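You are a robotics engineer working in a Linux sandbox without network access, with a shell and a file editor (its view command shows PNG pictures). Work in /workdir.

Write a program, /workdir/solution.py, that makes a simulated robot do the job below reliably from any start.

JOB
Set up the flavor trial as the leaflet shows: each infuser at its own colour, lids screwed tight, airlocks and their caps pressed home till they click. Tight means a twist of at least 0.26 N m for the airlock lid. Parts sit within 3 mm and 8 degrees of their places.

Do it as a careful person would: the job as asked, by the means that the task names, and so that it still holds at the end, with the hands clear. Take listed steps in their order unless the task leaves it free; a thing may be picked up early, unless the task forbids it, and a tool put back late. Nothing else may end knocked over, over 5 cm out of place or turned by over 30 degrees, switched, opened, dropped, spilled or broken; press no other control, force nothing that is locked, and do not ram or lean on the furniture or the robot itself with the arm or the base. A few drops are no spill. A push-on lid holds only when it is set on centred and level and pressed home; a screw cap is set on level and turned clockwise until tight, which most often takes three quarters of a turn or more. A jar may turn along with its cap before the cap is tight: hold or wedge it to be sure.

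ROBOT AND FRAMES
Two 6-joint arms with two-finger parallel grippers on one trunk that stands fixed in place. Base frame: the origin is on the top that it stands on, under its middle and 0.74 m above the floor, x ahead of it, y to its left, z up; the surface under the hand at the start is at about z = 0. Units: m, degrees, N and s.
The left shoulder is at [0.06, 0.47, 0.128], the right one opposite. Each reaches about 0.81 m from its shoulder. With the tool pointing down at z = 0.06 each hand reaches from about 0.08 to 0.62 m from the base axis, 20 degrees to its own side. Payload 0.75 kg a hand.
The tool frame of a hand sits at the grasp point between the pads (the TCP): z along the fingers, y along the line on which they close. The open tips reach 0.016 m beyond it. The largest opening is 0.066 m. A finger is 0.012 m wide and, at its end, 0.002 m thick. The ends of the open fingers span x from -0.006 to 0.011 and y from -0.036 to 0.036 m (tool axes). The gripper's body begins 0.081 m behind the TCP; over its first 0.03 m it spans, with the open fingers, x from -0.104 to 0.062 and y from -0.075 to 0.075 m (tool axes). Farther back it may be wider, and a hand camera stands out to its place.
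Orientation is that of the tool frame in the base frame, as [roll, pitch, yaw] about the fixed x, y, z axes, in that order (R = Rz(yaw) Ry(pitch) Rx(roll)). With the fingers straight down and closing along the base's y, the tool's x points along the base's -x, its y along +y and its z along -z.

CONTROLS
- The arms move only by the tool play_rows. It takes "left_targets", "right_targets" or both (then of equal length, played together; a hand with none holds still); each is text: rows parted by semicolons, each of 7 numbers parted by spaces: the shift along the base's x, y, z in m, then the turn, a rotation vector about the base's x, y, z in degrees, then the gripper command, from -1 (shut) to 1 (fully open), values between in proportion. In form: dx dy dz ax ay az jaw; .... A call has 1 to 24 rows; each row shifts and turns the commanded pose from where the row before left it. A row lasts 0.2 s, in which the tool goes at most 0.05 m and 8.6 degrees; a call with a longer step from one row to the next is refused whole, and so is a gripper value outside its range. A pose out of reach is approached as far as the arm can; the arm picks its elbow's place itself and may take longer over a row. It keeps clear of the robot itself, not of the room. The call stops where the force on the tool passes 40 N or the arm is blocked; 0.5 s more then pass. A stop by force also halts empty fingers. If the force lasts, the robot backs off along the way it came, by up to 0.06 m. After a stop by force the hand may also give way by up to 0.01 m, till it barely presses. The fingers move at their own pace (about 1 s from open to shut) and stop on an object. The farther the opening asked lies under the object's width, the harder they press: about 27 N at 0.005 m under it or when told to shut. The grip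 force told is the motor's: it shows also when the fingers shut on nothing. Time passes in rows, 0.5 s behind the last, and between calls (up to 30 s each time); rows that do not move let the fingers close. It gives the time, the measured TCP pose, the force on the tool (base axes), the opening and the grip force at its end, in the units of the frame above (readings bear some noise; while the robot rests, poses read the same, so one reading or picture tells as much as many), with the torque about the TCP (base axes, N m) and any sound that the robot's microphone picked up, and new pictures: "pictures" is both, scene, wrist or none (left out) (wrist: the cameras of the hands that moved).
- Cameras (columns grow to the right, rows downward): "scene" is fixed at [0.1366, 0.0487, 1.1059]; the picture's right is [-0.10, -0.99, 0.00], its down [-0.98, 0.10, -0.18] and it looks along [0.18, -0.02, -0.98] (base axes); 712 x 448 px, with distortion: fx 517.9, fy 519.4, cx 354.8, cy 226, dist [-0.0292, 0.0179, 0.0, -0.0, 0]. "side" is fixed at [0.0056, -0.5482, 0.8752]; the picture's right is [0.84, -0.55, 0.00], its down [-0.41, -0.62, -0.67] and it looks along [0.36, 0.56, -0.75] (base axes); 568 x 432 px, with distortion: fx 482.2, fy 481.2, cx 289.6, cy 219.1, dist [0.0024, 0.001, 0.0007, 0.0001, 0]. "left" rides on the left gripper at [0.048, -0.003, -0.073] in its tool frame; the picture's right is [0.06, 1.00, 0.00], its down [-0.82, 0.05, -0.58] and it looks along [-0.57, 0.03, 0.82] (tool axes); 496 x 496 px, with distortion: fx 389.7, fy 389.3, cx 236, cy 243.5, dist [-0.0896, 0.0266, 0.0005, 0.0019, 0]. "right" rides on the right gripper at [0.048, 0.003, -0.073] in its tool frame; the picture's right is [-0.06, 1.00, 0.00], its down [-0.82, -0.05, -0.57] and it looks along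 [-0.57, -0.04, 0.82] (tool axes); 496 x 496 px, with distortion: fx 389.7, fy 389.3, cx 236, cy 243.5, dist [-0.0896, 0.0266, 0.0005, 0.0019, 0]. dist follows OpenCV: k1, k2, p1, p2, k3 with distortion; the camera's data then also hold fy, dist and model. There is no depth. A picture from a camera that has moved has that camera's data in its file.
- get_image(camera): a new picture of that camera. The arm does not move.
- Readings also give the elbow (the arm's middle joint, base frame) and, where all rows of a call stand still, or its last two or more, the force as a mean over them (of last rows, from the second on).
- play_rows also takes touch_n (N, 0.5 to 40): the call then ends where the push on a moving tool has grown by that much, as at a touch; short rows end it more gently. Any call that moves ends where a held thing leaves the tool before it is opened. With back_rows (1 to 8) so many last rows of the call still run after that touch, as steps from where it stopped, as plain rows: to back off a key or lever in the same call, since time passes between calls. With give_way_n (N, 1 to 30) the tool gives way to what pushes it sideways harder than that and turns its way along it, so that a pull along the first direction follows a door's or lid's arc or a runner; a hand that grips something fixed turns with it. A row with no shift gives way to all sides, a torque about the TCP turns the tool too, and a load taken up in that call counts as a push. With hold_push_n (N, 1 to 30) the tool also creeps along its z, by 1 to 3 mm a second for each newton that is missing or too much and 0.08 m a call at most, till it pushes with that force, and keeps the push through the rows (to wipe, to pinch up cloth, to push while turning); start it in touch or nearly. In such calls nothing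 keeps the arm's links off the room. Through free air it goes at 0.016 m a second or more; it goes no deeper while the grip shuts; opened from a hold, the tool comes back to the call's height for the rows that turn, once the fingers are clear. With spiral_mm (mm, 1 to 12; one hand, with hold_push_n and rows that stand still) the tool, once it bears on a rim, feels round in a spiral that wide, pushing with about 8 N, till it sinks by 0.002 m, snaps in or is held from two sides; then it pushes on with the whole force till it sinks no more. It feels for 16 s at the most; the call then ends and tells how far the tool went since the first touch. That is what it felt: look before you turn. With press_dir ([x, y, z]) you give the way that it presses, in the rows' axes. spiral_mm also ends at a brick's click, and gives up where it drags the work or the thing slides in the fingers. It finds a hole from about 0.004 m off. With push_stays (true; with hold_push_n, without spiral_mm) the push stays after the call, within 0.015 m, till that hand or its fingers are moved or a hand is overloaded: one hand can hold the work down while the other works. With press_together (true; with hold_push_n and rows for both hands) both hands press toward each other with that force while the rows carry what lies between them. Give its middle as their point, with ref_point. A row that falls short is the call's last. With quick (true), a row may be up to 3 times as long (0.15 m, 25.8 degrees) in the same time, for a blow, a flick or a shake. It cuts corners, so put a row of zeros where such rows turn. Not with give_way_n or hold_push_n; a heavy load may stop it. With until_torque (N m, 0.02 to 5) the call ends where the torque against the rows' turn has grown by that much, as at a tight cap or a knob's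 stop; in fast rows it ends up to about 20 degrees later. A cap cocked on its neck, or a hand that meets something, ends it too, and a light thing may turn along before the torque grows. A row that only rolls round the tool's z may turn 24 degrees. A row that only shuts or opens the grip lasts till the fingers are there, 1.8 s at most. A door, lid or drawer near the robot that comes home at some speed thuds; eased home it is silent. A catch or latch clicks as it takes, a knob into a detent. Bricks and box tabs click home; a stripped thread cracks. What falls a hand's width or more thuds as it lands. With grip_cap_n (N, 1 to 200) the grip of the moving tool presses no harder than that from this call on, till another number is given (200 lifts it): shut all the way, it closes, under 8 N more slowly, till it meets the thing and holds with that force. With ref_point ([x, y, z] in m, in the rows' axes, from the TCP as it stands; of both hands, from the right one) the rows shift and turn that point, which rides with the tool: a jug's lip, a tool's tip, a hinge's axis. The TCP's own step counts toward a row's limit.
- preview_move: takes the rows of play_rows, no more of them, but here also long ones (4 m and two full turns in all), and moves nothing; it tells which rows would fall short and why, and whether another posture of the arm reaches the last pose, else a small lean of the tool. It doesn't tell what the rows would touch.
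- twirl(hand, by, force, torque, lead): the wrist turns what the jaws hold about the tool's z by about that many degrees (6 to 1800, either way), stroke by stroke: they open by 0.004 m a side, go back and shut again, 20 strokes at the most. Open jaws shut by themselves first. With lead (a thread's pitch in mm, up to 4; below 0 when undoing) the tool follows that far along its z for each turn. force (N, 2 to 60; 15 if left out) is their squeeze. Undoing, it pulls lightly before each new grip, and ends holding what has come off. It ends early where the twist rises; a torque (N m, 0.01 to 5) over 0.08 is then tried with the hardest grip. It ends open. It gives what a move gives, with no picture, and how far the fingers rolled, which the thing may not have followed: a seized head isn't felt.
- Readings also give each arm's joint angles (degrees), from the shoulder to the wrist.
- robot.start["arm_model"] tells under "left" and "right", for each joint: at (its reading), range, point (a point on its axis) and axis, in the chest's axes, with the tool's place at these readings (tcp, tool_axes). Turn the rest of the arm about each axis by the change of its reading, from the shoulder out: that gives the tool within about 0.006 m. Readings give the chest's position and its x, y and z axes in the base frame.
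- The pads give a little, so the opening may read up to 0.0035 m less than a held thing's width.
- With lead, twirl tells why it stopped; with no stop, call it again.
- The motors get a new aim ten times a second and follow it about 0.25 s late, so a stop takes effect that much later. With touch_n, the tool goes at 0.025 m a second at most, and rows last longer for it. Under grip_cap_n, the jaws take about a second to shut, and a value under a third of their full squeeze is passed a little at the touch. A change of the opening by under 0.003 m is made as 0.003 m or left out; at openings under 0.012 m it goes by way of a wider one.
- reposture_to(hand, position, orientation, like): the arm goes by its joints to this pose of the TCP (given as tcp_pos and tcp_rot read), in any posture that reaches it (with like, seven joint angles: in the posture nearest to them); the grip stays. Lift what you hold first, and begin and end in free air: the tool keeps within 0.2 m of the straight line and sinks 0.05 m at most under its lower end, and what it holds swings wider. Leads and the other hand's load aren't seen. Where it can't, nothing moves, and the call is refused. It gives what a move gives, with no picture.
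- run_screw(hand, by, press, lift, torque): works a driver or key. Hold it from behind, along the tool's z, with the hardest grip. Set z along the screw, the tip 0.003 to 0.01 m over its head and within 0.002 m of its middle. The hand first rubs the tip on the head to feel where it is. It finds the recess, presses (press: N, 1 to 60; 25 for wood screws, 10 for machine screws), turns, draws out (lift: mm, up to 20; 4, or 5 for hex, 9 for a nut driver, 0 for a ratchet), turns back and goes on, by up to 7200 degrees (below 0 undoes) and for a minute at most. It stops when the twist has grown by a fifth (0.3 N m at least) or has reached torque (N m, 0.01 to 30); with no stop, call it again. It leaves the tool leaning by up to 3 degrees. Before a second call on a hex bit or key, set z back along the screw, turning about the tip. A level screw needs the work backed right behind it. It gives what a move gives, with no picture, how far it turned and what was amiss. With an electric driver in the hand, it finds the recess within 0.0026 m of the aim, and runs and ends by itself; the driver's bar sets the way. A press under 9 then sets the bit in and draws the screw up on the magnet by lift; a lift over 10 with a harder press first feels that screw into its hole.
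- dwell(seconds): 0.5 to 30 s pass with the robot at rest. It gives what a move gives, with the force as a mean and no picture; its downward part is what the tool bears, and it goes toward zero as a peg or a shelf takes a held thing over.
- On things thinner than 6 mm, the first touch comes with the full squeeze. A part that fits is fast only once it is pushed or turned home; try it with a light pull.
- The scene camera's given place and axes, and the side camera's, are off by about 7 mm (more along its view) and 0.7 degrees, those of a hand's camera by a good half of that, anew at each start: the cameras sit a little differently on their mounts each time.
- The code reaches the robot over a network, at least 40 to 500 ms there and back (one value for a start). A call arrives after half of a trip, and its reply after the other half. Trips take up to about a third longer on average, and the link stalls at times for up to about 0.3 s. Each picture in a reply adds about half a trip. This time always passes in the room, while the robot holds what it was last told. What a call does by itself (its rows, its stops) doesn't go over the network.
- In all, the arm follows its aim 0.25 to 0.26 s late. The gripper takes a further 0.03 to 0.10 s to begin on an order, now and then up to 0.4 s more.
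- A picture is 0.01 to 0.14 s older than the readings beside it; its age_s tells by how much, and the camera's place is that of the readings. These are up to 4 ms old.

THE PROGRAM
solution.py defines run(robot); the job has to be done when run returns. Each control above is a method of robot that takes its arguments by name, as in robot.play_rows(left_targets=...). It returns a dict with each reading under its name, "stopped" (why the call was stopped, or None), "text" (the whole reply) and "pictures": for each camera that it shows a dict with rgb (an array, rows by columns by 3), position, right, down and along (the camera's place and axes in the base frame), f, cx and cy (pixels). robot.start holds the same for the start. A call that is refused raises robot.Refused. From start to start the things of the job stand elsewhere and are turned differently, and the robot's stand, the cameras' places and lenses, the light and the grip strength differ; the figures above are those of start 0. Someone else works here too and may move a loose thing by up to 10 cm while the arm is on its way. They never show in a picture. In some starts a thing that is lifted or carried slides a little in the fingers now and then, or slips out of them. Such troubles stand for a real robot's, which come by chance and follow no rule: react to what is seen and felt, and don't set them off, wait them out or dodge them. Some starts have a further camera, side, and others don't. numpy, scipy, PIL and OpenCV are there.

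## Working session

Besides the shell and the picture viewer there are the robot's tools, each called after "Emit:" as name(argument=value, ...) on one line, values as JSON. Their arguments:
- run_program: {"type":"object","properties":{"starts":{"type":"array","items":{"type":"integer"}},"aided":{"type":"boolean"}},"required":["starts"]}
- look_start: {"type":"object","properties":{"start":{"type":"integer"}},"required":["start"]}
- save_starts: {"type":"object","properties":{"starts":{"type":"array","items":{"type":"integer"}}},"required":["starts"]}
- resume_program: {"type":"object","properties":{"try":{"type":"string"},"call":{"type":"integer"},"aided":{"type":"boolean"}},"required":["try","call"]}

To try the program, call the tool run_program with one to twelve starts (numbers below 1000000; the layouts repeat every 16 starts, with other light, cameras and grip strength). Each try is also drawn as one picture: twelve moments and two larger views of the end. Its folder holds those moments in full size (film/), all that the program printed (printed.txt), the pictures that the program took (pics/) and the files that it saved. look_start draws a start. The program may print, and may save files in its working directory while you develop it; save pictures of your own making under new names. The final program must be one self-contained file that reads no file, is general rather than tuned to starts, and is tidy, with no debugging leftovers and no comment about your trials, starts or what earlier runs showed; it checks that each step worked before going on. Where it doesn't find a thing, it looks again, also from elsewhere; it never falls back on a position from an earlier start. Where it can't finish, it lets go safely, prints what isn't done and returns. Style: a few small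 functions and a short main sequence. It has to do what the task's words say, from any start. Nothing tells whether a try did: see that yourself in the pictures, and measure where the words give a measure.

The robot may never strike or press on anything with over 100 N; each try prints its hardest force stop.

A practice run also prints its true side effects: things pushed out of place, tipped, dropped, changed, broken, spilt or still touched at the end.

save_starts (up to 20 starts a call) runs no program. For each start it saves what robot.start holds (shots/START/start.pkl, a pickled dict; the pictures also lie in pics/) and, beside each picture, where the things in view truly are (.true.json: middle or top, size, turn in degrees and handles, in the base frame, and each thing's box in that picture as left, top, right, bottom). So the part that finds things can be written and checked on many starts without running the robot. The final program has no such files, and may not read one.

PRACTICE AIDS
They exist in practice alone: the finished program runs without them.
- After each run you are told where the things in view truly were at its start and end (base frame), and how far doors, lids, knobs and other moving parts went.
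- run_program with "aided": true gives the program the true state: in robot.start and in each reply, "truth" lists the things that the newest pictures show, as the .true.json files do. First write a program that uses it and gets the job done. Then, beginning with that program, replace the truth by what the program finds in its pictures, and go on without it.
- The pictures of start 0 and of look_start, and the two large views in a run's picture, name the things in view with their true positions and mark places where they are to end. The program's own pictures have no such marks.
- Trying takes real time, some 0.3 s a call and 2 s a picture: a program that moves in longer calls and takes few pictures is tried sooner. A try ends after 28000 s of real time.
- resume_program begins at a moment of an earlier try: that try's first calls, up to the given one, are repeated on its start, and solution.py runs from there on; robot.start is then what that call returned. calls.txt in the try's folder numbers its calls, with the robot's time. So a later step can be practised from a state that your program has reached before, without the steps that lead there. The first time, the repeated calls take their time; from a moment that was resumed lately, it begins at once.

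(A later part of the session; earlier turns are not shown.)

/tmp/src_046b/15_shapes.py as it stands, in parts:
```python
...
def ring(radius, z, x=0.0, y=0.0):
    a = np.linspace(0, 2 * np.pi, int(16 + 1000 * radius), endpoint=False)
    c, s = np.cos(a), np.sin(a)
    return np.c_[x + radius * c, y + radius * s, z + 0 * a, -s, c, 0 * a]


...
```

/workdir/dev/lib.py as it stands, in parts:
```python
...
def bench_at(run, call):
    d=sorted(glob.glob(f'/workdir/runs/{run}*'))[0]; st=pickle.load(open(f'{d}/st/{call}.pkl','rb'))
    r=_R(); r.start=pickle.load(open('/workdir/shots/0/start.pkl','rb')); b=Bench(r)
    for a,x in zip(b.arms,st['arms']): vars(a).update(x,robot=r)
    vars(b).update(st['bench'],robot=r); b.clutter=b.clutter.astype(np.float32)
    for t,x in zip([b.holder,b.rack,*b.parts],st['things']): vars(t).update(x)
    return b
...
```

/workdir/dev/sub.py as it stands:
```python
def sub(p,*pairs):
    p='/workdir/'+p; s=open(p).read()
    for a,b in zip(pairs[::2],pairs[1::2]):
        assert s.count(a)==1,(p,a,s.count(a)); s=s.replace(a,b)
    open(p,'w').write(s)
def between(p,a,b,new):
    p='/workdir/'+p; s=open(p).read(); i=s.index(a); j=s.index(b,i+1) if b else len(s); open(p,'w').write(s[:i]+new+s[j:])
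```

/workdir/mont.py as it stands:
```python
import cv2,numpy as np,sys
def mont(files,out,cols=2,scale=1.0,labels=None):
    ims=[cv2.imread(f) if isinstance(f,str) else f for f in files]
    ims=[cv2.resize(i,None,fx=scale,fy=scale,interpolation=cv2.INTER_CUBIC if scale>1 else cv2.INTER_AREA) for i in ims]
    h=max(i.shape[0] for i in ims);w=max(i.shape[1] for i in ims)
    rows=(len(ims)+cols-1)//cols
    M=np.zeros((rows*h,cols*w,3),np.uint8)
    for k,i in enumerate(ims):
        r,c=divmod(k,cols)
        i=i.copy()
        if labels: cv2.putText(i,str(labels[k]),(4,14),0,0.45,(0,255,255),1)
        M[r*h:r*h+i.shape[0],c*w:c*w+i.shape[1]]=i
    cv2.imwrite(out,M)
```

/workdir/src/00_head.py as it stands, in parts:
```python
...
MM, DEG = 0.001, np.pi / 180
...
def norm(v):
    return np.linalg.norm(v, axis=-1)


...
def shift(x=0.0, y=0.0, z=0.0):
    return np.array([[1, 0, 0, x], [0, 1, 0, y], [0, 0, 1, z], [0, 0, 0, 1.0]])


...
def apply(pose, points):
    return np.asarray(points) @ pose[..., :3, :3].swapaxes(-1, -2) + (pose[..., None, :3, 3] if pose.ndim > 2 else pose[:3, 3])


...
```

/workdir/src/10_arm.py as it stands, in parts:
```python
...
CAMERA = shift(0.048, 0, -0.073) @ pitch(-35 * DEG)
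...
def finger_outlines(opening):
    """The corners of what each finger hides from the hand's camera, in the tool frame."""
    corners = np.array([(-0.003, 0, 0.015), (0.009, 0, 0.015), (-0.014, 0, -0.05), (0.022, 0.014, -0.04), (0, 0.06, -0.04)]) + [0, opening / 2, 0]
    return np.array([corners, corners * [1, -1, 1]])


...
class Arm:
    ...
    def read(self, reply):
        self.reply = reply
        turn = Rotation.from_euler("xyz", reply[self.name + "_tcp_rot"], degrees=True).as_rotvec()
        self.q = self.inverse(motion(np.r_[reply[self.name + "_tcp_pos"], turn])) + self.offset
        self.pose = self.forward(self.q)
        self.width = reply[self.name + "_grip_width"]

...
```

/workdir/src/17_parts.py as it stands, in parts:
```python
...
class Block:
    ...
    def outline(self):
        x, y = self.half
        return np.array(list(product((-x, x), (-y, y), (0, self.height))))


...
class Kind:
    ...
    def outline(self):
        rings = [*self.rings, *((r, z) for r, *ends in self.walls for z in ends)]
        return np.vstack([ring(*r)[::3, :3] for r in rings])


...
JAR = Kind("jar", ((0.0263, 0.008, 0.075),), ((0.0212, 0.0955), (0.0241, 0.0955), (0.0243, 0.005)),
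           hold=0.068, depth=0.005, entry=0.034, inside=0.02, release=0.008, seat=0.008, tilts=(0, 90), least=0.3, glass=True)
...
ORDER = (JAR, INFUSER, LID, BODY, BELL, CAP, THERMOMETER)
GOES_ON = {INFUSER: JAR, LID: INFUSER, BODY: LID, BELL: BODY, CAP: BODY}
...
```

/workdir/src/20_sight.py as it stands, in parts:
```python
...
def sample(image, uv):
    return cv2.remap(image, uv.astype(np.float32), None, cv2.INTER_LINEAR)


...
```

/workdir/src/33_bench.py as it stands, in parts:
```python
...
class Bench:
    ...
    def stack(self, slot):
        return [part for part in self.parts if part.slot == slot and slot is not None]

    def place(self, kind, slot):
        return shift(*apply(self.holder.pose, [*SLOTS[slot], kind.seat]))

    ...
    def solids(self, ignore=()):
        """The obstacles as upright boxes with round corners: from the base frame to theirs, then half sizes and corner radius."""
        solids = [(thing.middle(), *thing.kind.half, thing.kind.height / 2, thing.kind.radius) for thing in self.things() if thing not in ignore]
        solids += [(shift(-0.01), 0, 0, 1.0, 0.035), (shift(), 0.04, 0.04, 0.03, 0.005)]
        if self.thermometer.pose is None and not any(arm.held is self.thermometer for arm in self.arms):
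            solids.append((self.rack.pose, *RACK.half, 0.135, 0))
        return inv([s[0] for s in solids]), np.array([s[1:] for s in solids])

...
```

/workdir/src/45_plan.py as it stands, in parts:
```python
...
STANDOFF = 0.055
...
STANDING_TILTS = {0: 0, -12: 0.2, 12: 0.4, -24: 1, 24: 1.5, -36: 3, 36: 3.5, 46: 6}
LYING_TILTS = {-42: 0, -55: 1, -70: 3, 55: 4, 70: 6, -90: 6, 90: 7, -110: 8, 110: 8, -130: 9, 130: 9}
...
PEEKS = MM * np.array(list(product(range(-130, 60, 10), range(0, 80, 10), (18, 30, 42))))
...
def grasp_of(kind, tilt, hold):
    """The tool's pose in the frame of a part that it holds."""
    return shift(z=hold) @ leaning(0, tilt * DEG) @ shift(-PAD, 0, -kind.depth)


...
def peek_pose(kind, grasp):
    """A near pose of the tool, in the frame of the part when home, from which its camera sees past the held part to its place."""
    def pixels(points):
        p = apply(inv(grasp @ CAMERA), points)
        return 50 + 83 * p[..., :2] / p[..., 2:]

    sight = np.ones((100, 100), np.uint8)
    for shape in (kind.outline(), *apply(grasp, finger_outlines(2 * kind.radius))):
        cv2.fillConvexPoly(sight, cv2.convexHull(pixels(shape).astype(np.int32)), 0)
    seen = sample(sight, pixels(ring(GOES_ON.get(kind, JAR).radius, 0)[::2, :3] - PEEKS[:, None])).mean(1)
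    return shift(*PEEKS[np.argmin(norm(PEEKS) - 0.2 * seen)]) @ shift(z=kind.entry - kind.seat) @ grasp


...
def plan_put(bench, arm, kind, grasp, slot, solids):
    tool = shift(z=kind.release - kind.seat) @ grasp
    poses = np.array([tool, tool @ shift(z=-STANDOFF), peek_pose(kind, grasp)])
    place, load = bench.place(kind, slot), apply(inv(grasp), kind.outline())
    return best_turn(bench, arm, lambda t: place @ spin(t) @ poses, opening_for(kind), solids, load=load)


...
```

```bash
cd /workdir && for r in 046_start67 048_start106 051_start148 051_start150 052_start164 049_start112; do echo == $r; grep -B2 "out of reach" runs/$r/dev.txt | cut -c1-200 | head -8; done; cat > dev/j8.py <<'E'
exec(open('/workdir/dev/lib.py').read())
b=bench_at('054_start182',140); arm=b.arms[0]; place=b.place(JAR,2)
for dx,dz,dt in product((0,.001,-.001),(0,.003),(0,1,-1)):
    g=shift(dx,0,dz)@grasp_of(JAR,-24+dt,JAR.hold)
    pk=(peek_pose(JAR,g)@inv(g))[:3,3]
    print(dx,dz,dt,pk*1000,plan_put(b,arm,JAR,g,2,b.solids(b.stack(2))))
E
timeout 100 python3 dev/j8.py
```

```text
== 046_start67
[217] reach_in -> [-2.5 -3.3  0.4] F [ 9.6 -9.4 -1.7] Mz -0.06 w 66.0 g 0
[218] pick_up -> jar left slot 0 tilt -24 head -60 open 66 cost 3.5 turn True at [387.  190.5  45.9] F [ 8.  -8.3  0.5] Mz -0.09 w 52.4 g 19 grasp off [4.5 0.  3.8]
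[218] !!! MISHAP the jar's place is out of reach
== 048_start106
[152] === advance jar t 274
[152] pick_up jar left slot 0 tilt 130 head -151 open 66 cost 145.9 turn False at [164.4 445.5  26.8]
[153]    TEXT ["left hand out of reach, approached as far as the arm can: row 24 (row 24: the arm would meet the robot's body; short by 0.007 m and 0.0 degrees)"]
[154]    TEXT ["left hand out of reach, approached as far as the arm can: row 1 (row 1: the arm would meet the robot's body; short by 0.025 m and 1.0 degrees)"]
--
[155] !!! MISHAP the jar is not where it was
[155] === recover
[158]    TEXT ['left hand out of reach, approached as far as the arm can: row 4 (row 4: joint 5 at its end (1 is at the shoulder); short by 0.004 m and 0.0 degrees)']
== 051_start148
[745] pick_up -> airlock body right slot 2 tilt -110 head -146 open 51 cost 17.5 turn False at [535.4 -68.7  17.3] F [-1.  -2.6  2.7] Mz 0.12 w 35.1 g 17 grasp off [13.9  0.  14.1]
[745] set_down airlock body
[746]    TEXT ['right hand out of reach, approached as far as the arm can: row 9 (row 9: joint 6 at its end (1 is at the shoulder); short by 0.009 m and 5.0 degrees)']
== 051_start150
[147] reach_in -> [-1.9  0.1 -2.4] F [ 1.5 -1.5  2.9] Mz -0.07 w 66.0 g 0
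[148] pick_up -> jar left slot 2 tilt -24 head -110 open 66 cost 3.6 turn True at [499.2 214.9  45.7] F [ 5.7 -6.7  5.1] Mz 0.05 w 51.1 g 19 grasp off [5.1 0.  5.2]
[148] !!! MISHAP the jar's place is out of reach
== 052_start164
[749] pick_up -> airlock body right slot 2 tilt -110 head -146 open 51 cost 17.0 turn False at [536.3 -69.5  17.1] F [-4.1 -2.8  1.7] Mz 0.08 w 34.2 g 20 grasp off [15.8  0.  12.8]
[749] set_down airlock body
[750]    TEXT ['right hand out of reach, approached as far as the arm can: row 9 (row 9: joint 6 at its end (1 is at the shoulder); short by 0.01 m and 5.0 degrees)']
== 049_start112
[895] reach_in -> [-1.3 -0.3 -1.7] F [ 0.4 -1.4  3.7] Mz -0.02 w 36.6 g 0
[896] pick_up -> airlock bell right slot 2 tilt -42 head 58 open 37 cost 2.7 turn True at [ -21.4 -168.     7.7] F [ 0.3 -2.7  1.1] Mz -0.01 w 20.1 g 20 grasp off [ 3.6  0.  11.1]
[897]    TEXT ["right hand out of reach, approached as far as the arm can: row 18 (row 18: the arm would meet the robot's body; short by 0.008 m and 3.0 degrees)"]
0 0 0 [50. 70. 56.] (np.float64(0.9554100659711097), np.float64(1.5707963267948966))
0 0 1 [50. 70. 56.] (np.float64(0.9562837493049914), np.float64(1.5707963267948966))
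0 0 -1 [50. 70. 44.] (np.float64(0.9553072507275501), np.float64(1.5707963267948966))
0 0.003 0 [50. 70. 56.] (np.float64(0.9555697785963007), np.float64(1.5707963267948966))
0 0.003 1 [40. 70. 44.] (np.float64(0.9564338063945321), np.float64(1.5707963267948966))
0 0.003 -1 [50. 70. 56.] (np.float64(0.9546599261388651), np.float64(1.5707963267948966))
0.001 0 0 [-110.   20.   44.] (inf, None)
0.001 0 1 [40. 70. 44.] (np.float64(0.956155536142552), np.float64(1.5707963267948966))
0.001 0 -1 [-100.   40.   44.] (inf, None)
0.001 0.003 0 [-100.   40.   44.] (inf, None)
0.001 0.003 1 [50. 70. 56.] (np.float64(0.95630596487477), np.float64(1.5707963267948966))
0.001 0.003 -1 [50. 70. 44.] (np.float64(0.9687716171128955), np.float64(1.5707963267948966))
-0.001 0 0 [50. 70. 56.] (np.float64(0.9555417272617952), np.float64(1.5707963267948966))
-0.001 0 1 [40. 70. 44.] (np.float64(0.9564120392021411), np.float64(1.5707963267948966))
-0.001 0 -1 [50. 70. 56.] (np.float64(0.9546251155537002), np.float64(1.5707963267948966))
-0.001 0.003 0 [50. 70. 56.] (np.float64(0.9557010006239759), np.float64(1.5707963267948966))
-0.001 0.003 1 [40. 70. 44.] (np.float64(0.9565617355254225), np.float64(1.5707963267948966))
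-0.001 0.003 -1 [50. 70. 44.] (np.float64(0.9547946278459096), np.float64(1.5707963267948966))
```

```bash
cd /workdir && cat > dev/j9.py <<'E'
exec(open('/workdir/dev/lib.py').read())
def pk(kind, grasp):
    def pixels(points):
        p = apply(inv(grasp @ CAMERA), points)
        return 50 + 83 * p[..., :2] / p[..., 2:]
    sight = np.ones((100, 100), np.uint8)
    for shape in (kind.outline(), *apply(grasp, finger_outlines(2 * kind.radius))):
        cv2.fillConvexPoly(sight, cv2.convexHull(pixels(shape).astype(np.int32)), 0)
    seen = sample(sight, pixels(ring(GOES_ON.get(kind, JAR).radius, 0)[::2, :3] - PEEKS[:, None])).mean(1)
    k=np.argmin(norm(PEEKS) - 0.2 * seen); return PEEKS[k]*1000, seen[k]
for kind in ORDER:
    print(kind.name,' '.join('%d:(%d,%d,%d)%.1f'%(t,*pk(kind,grasp_of(kind,t,kind.hold))[0].round(),pk(kind,grasp_of(kind,t,kind.hold))[1]) for t in sorted([*STANDING_TILTS,*LYING_TILTS]) if abs(t)<100))
E
timeout 100 python3 dev/j9.py; grep -h "pick_up ->.*turn True" runs/04[68]_*/dev.txt runs/05[0-2]_*/dev.txt | sed 's/airlock //' | awk '{t=$9; printf "%s %d\n",$4,(t>0?int((t+3)/6):-int((-t+3)/6))*6}' | sort | uniq -c | sort -k2,2 -k3n | awk '{printf "%s %s:%s  ",$2,$3,$1}'
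```

```text
jar -90:(10,30,18)0.5 -70:(-20,40,42)0.9 -55:(-50,0,42)1.0 -42:(-60,20,18)1.0 -36:(-80,0,18)1.0 -24:(50,70,30)1.0 -12:(20,70,18)1.0 0:(0,70,30)1.0 12:(-20,70,18)1.0 24:(-30,70,18)0.9 36:(-50,70,18)0.9 46:(-70,70,18)0.8 55:(-100,70,18)0.6 70:(0,0,18)0.0 90:(0,0,18)0.0
infuser -90:(0,0,18)0.6 -70:(-20,0,18)0.7 -55:(-40,20,42)1.0 -42:(-60,0,30)1.0 -36:(-60,20,18)1.0 -24:(40,60,30)1.0 -12:(20,60,30)1.0 0:(0,60,42)1.0 12:(-10,60,30)1.0 24:(-30,60,42)1.0 36:(-40,60,30)1.0 46:(-70,70,18)1.0 55:(-80,70,30)1.0 70:(-110,70,18)0.8 90:(0,0,18)0.0
lid -90:(-10,20,42)0.9 -70:(-30,10,18)0.8 -55:(-40,30,42)0.9 -42:(-60,0,42)1.0 -36:(-60,30,30)1.0 -24:(-70,0,18)1.0 -12:(-70,30,18)1.0 0:(-90,10,18)1.0 12:(-100,40,18)1.0 24:(-10,50,42)0.8 36:(-20,50,42)0.8 46:(-10,30,30)0.9 55:(0,0,18)1.0 70:(0,0,18)1.0 90:(0,0,18)1.0
airlock body -90:(0,0,18)0.7 -70:(-20,0,42)1.0 -55:(-40,0,18)1.0 -42:(-50,0,18)1.0 -36:(-60,0,18)1.0 -24:(30,60,18)1.0 -12:(20,50,18)1.0 0:(0,50,30)1.0 12:(-20,60,18)1.0 24:(-30,60,18)1.0 36:(-40,60,18)1.0 46:(-60,60,18)1.0 55:(-80,70,18)1.0 70:(-130,70,18)0.7 90:(0,0,18)0.0
airlock bell -90:(0,0,30)1.0 -70:(-20,0,30)1.0 -55:(-30,0,30)1.0 -42:(-30,0,30)1.0 -36:(-40,0,18)1.0 -24:(30,10,18)1.0 -12:(20,20,18)1.0 0:(10,30,18)1.0 12:(0,30,18)1.0 24:(0,30,18)1.0 36:(-10,30,18)1.0 46:(-20,40,18)1.0 55:(-20,30,18)1.0 70:(-40,0,18)1.0 90:(0,0,18)0.0
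airlock cap -90:(-20,0,18)1.0 -70:(-30,10,18)1.0 -55:(-40,0,18)1.0 -42:(-40,10,18)1.0 -36:(-50,0,18)1.0 -24:(-50,0,18)1.0 -12:(20,40,18)1.0 0:(10,40,30)1.0 12:(10,40,18)1.0 24:(0,40,18)1.0 36:(0,0,30)1.0 46:(0,10,18)1.0 55:(0,0,18)1.0 70:(0,0,18)1.0 90:(0,0,18)1.0
thermometer -90:(20,10,18)0.5 -70:(-20,10,42)0.7 -55:(-30,10,18)0.6 -42:(50,70,18)1.0 -36:(50,50,18)1.0 -24:(40,0,18)1.0 -12:(20,30,18)1.0 0:(0,40,18)1.0 12:(-20,40,18)1.0 24:(-50,50,18)1.0 36:(-80,50,18)1.0 46:(-110,50,18)1.0 55:(-130,50,18)0.6 70:(0,0,18)0.0 90:(0,0,18)0.0
bell -72:1  bell -54:3  bell -42:1  bell -36:9  bell -24:41  bell -12:26  bell 0:26  bell 12:22  bell 24:2  bell 36:16  bell 48:6  bell 54:2  body -90:12  body -72:31  body -60:3  body -54:40  body -42:71  body 54:1  body 90:1  cap -24:1  cap -12:69  cap 0:64  cap 12:7  infuser -42:1  infuser -24:41  infuser -12:94  infuser 0:31  infuser 12:12  jar -60:1  jar -42:2  jar -24:9  jar -12:28  jar 0:112  jar 12:20  jar 24:6  lid -42:7  lid -24:9  lid -12:17  lid 0:54  lid 12:32  lid 24:31  lid 36:22  thermometer -72:2  thermometer -54:1  thermometer -24:13  thermometer -12:5  thermometer 0:7  thermometer 12:19  
```

```bash
cd /workdir && python3 - <<'E'
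exec(open('/workdir/dev/sub.py').read())
sub('src/45_plan.py','''    """A near pose of the tool, in the frame of the part when home, from which its camera sees past the held part to its place."""
    def pixels(points):
        p = apply(inv(grasp @ CAMERA), points)
        return 50 + 83 * p[..., :2] / p[..., 2:]

    sight = np.ones((100, 100), np.uint8)
    for shape in (kind.outline(), *apply(grasp, finger_outlines(2 * kind.radius))):
        cv2.fillConvexPoly(sight, cv2.convexHull(pixels(shape).astype(np.int32)), 0)
    seen = sample(sight, pixels(ring(GOES_ON.get(kind, JAR).radius, 0)[::2, :3] - PEEKS[:, None])).mean(1)
    return shift(*PEEKS[np.argmin(norm(PEEKS) - 0.2 * seen)]) @ shift(z=kind.entry - kind.seat) @ grasp
''','''    """A near pose of the tool, in the frame of the part when home, from which its camera sees past the part to its place, or None."""
    def pixels(points):
        p = apply(inv(usual @ CAMERA), points)
        return 50 + 83 * p[..., :2] / p[..., 2:]

    usual = grasp_of(kind, 6 * round(np.arctan2(grasp[0, 2], -grasp[2, 2]) / DEG / 6), kind.hold)
    sight = np.ones((100, 100), np.uint8)
    for shape in (kind.outline(), *apply(usual, finger_outlines(2 * kind.radius))):
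        cv2.fillConvexPoly(sight, cv2.convexHull(pixels(shape).astype(np.int32)), 0)
    seen = sample(sight, pixels(ring(GOES_ON.get(kind, JAR).radius, 0)[::2, :3] - PEEKS[:, None])).mean(1)
    best = np.argmin(norm(PEEKS) - 0.2 * seen)
    return shift(*PEEKS[best]) @ shift(z=kind.entry - kind.seat) @ grasp if seen[best] > 0.3 else None
''','''    tool = shift(z=kind.release - kind.seat) @ grasp
    poses = np.array([tool, tool @ shift(z=-STANDOFF), peek_pose(kind, grasp)])
''','''    """The cost of bringing a held part to its slot, and the best turn about its axis for that (None if there is no way)."""
    tool, peek = shift(z=kind.release - kind.seat) @ grasp, peek_pose(kind, grasp)
    if peek is None:
        return np.inf, None
    poses = np.array([tool, tool @ shift(z=-STANDOFF), peek])
''')
E
timeout 100 python3 dev/j8.py | cut -c1-90 | head -4; cat src/35_calib.py; cat build.sh
```

```text
0 0 0 [50. 70. 56.] (np.float64(0.9554100659711097), np.float64(1.5707963267948966))
0 0 1 [50. 70. 56.] (np.float64(0.9562837493049914), np.float64(1.5707963267948966))
0 0 -1 [50. 70. 56.] (np.float64(0.9553072507275501), np.float64(1.5707963267948966))
0 0.003 0 [50. 70. 56.] (np.float64(0.9555697785963007), np.float64(1.5707963267948966))
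# ---------------------------------------------------------------- calibration

# From the holder: ahead, toward the arm's own side, up; then heading and tilt in degrees.
CALIBRATION_VIEWS = [(-0.08, 0.3, 0.22, 50, 0), (-0.03, 0.17, 0.2, 85, 0), (-0.12, 0.1, 0.2, 0, 0), (-0.08, 0.05, 0.17, 50, 15),
                     (-0.02, 0.08, 0.2, 120, -5), (-0.13, 0, 0.17, 10, 10), (-0.2, 0.25, 0.2, 70, 0)]
OFFSET_SPREAD, MOUNT_SPREAD = DEG * np.array([1.2, 0.7, 0.6, 3.0, 1.3, 2.2]), spread(4.5, 4.5, 4.5, 0.35, 0.35, 0.35)


@dataclass
class Sighting:
    """Where the camera of an arm was seen to be: against the holder at joint readings q, or (q None) against the fingers."""
    arm: Arm
    q: np.ndarray
    camera: np.ndarray
    weight: np.ndarray


def sighting(arm, q, view, found, doubt):
    camera = inv(found.pose) @ view.pose
    steps = np.array([twist_of(found.pivot @ camera @ motion(e) @ inv(found.pivot @ camera)) for e in 1e-5 * np.eye(6)]).T / 1e-5
    covariance = inv(steps.T @ found.information @ steps + np.eye(6)) + np.diag(doubt**2)
    return Sighting(arm, q, camera, np.linalg.cholesky(inv(covariance)).T)


def solve_calibration(arms, mounts, holder, sightings):
    """Sets the offsets and mounts of the arms that explain the sightings best, and gives the holder's pose."""
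    def unpack(x):
        for arm, mount, (offset, seat) in zip(arms, mounts, x[3:].reshape(2, 2, 6)):
            arm.offset, arm.mount = offset * OFFSET_SPREAD, mount @ motion(seat * MOUNT_SPREAD)
        return holder @ shift(0.015 * x[0], 0.015 * x[1]) @ spin(2 * DEG * x[2])

    def misfit(x):
        to_holder, rows = inv(unpack(x)), [x]
        for s in sightings:
            camera = s.arm.mount if s.q is None else to_holder @ s.arm.forward(s.q + s.arm.offset) @ s.arm.mount
            error = s.weight @ twist_of(inv(s.camera) @ camera)
            rows.append(error / (1 + error @ error / 25)**0.3)
        return np.concatenate(rows)

    return unpack(least_squares(misfit, np.zeros(27), max_nfev=20).x)


def calibrate(bench):
    """Shows each hand's camera its own fingers and the holder from many sides, to learn where the hand truly is."""
    arms, mounts, guess, sightings = bench.arms, [arm.mount for arm in bench.arms], bench.holder.pose, []

    def learn(arm, q, view, found, doubt):
        if found.match > 0.35 and found.seen > 0.3:
            sightings.append(sighting(arm, q, view, found, doubt))
            bench.holder.pose = solve_calibration(arms, mounts, guess, sightings)
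            for each in arms:
                each.read(each.reply)
                each.aim = each.q

    for arm in arms:
        for k, (x, y, z, heading, tilt) in enumerate(CALIBRATION_VIEWS):
            bench.travel(arm, shift(guess[0, 3] + x, guess[1, 3] - arm.sign * y, z) @ leaning(arm.sign * heading * DEG, tilt * DEG))
            view = arm.view()
            if k == 0:
                bare = View(view.picture, arm.mount)
                learn(arm, None, bare, fit(bare, finger_edges, np.eye(4), MOUNT_SPREAD, arm.mount[:3, 3]), spread(0.3, 0.3, 0.5, 0.2, 0.2, 0.2))
                view = arm.view(view.picture)
            sigma = spread(7, 7, 5, 2.5, 2.5, 2.5) if sum(s.arm is arm for s in sightings) < 3 else spread(5, 5, 4, 1.2, 1.2, 1.2)
            found = fit(view, HOLDER.edges, bench.holder.pose, sigma, (inv(bench.holder.pose) @ arm.pose @ shift(z=-0.15))[:3, 3])
            learn(arm, arm.q - arm.offset, view, found, spread(0.7, 0.7, 0.7, 0.12, 0.12, 0.12))
        if sum(s.arm is arm for s in sightings) < 4:
            raise Mishap(f"the {arm.name} hand's camera does not find the holder")
    bench.camera_error = shift(*(bench.holder.pose - guess)[:2, 3])


#!/bin/bash
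# usage: build.sh [dev files...]  -> solution.py
cd /workdir; cat src/*.py "$@" > solution.py; python3 -m py_compile solution.py && wc -l solution.py
```

```bash
cd /workdir && ./build.sh dev/log.py && cat dl.sh ff.sh
```

```text
1623 solution.py
#!/bin/bash
awk -v a=$3 -v b=$4 '{n=substr($1,2)+0} n>=a && n<=b' runs/$1_start$2/dev.txt | cut -c1-${5:-200}
#!/bin/bash
# ff.sh RUN START from to [width] : the log without routine lines
./dl.sh $1 $2 $3 $4 ${5:-150} | grep -v "fit refine\|fit accept\|check_holder\|spot -> holder\|<genexpr>\|=== recover\|=== advance"
```

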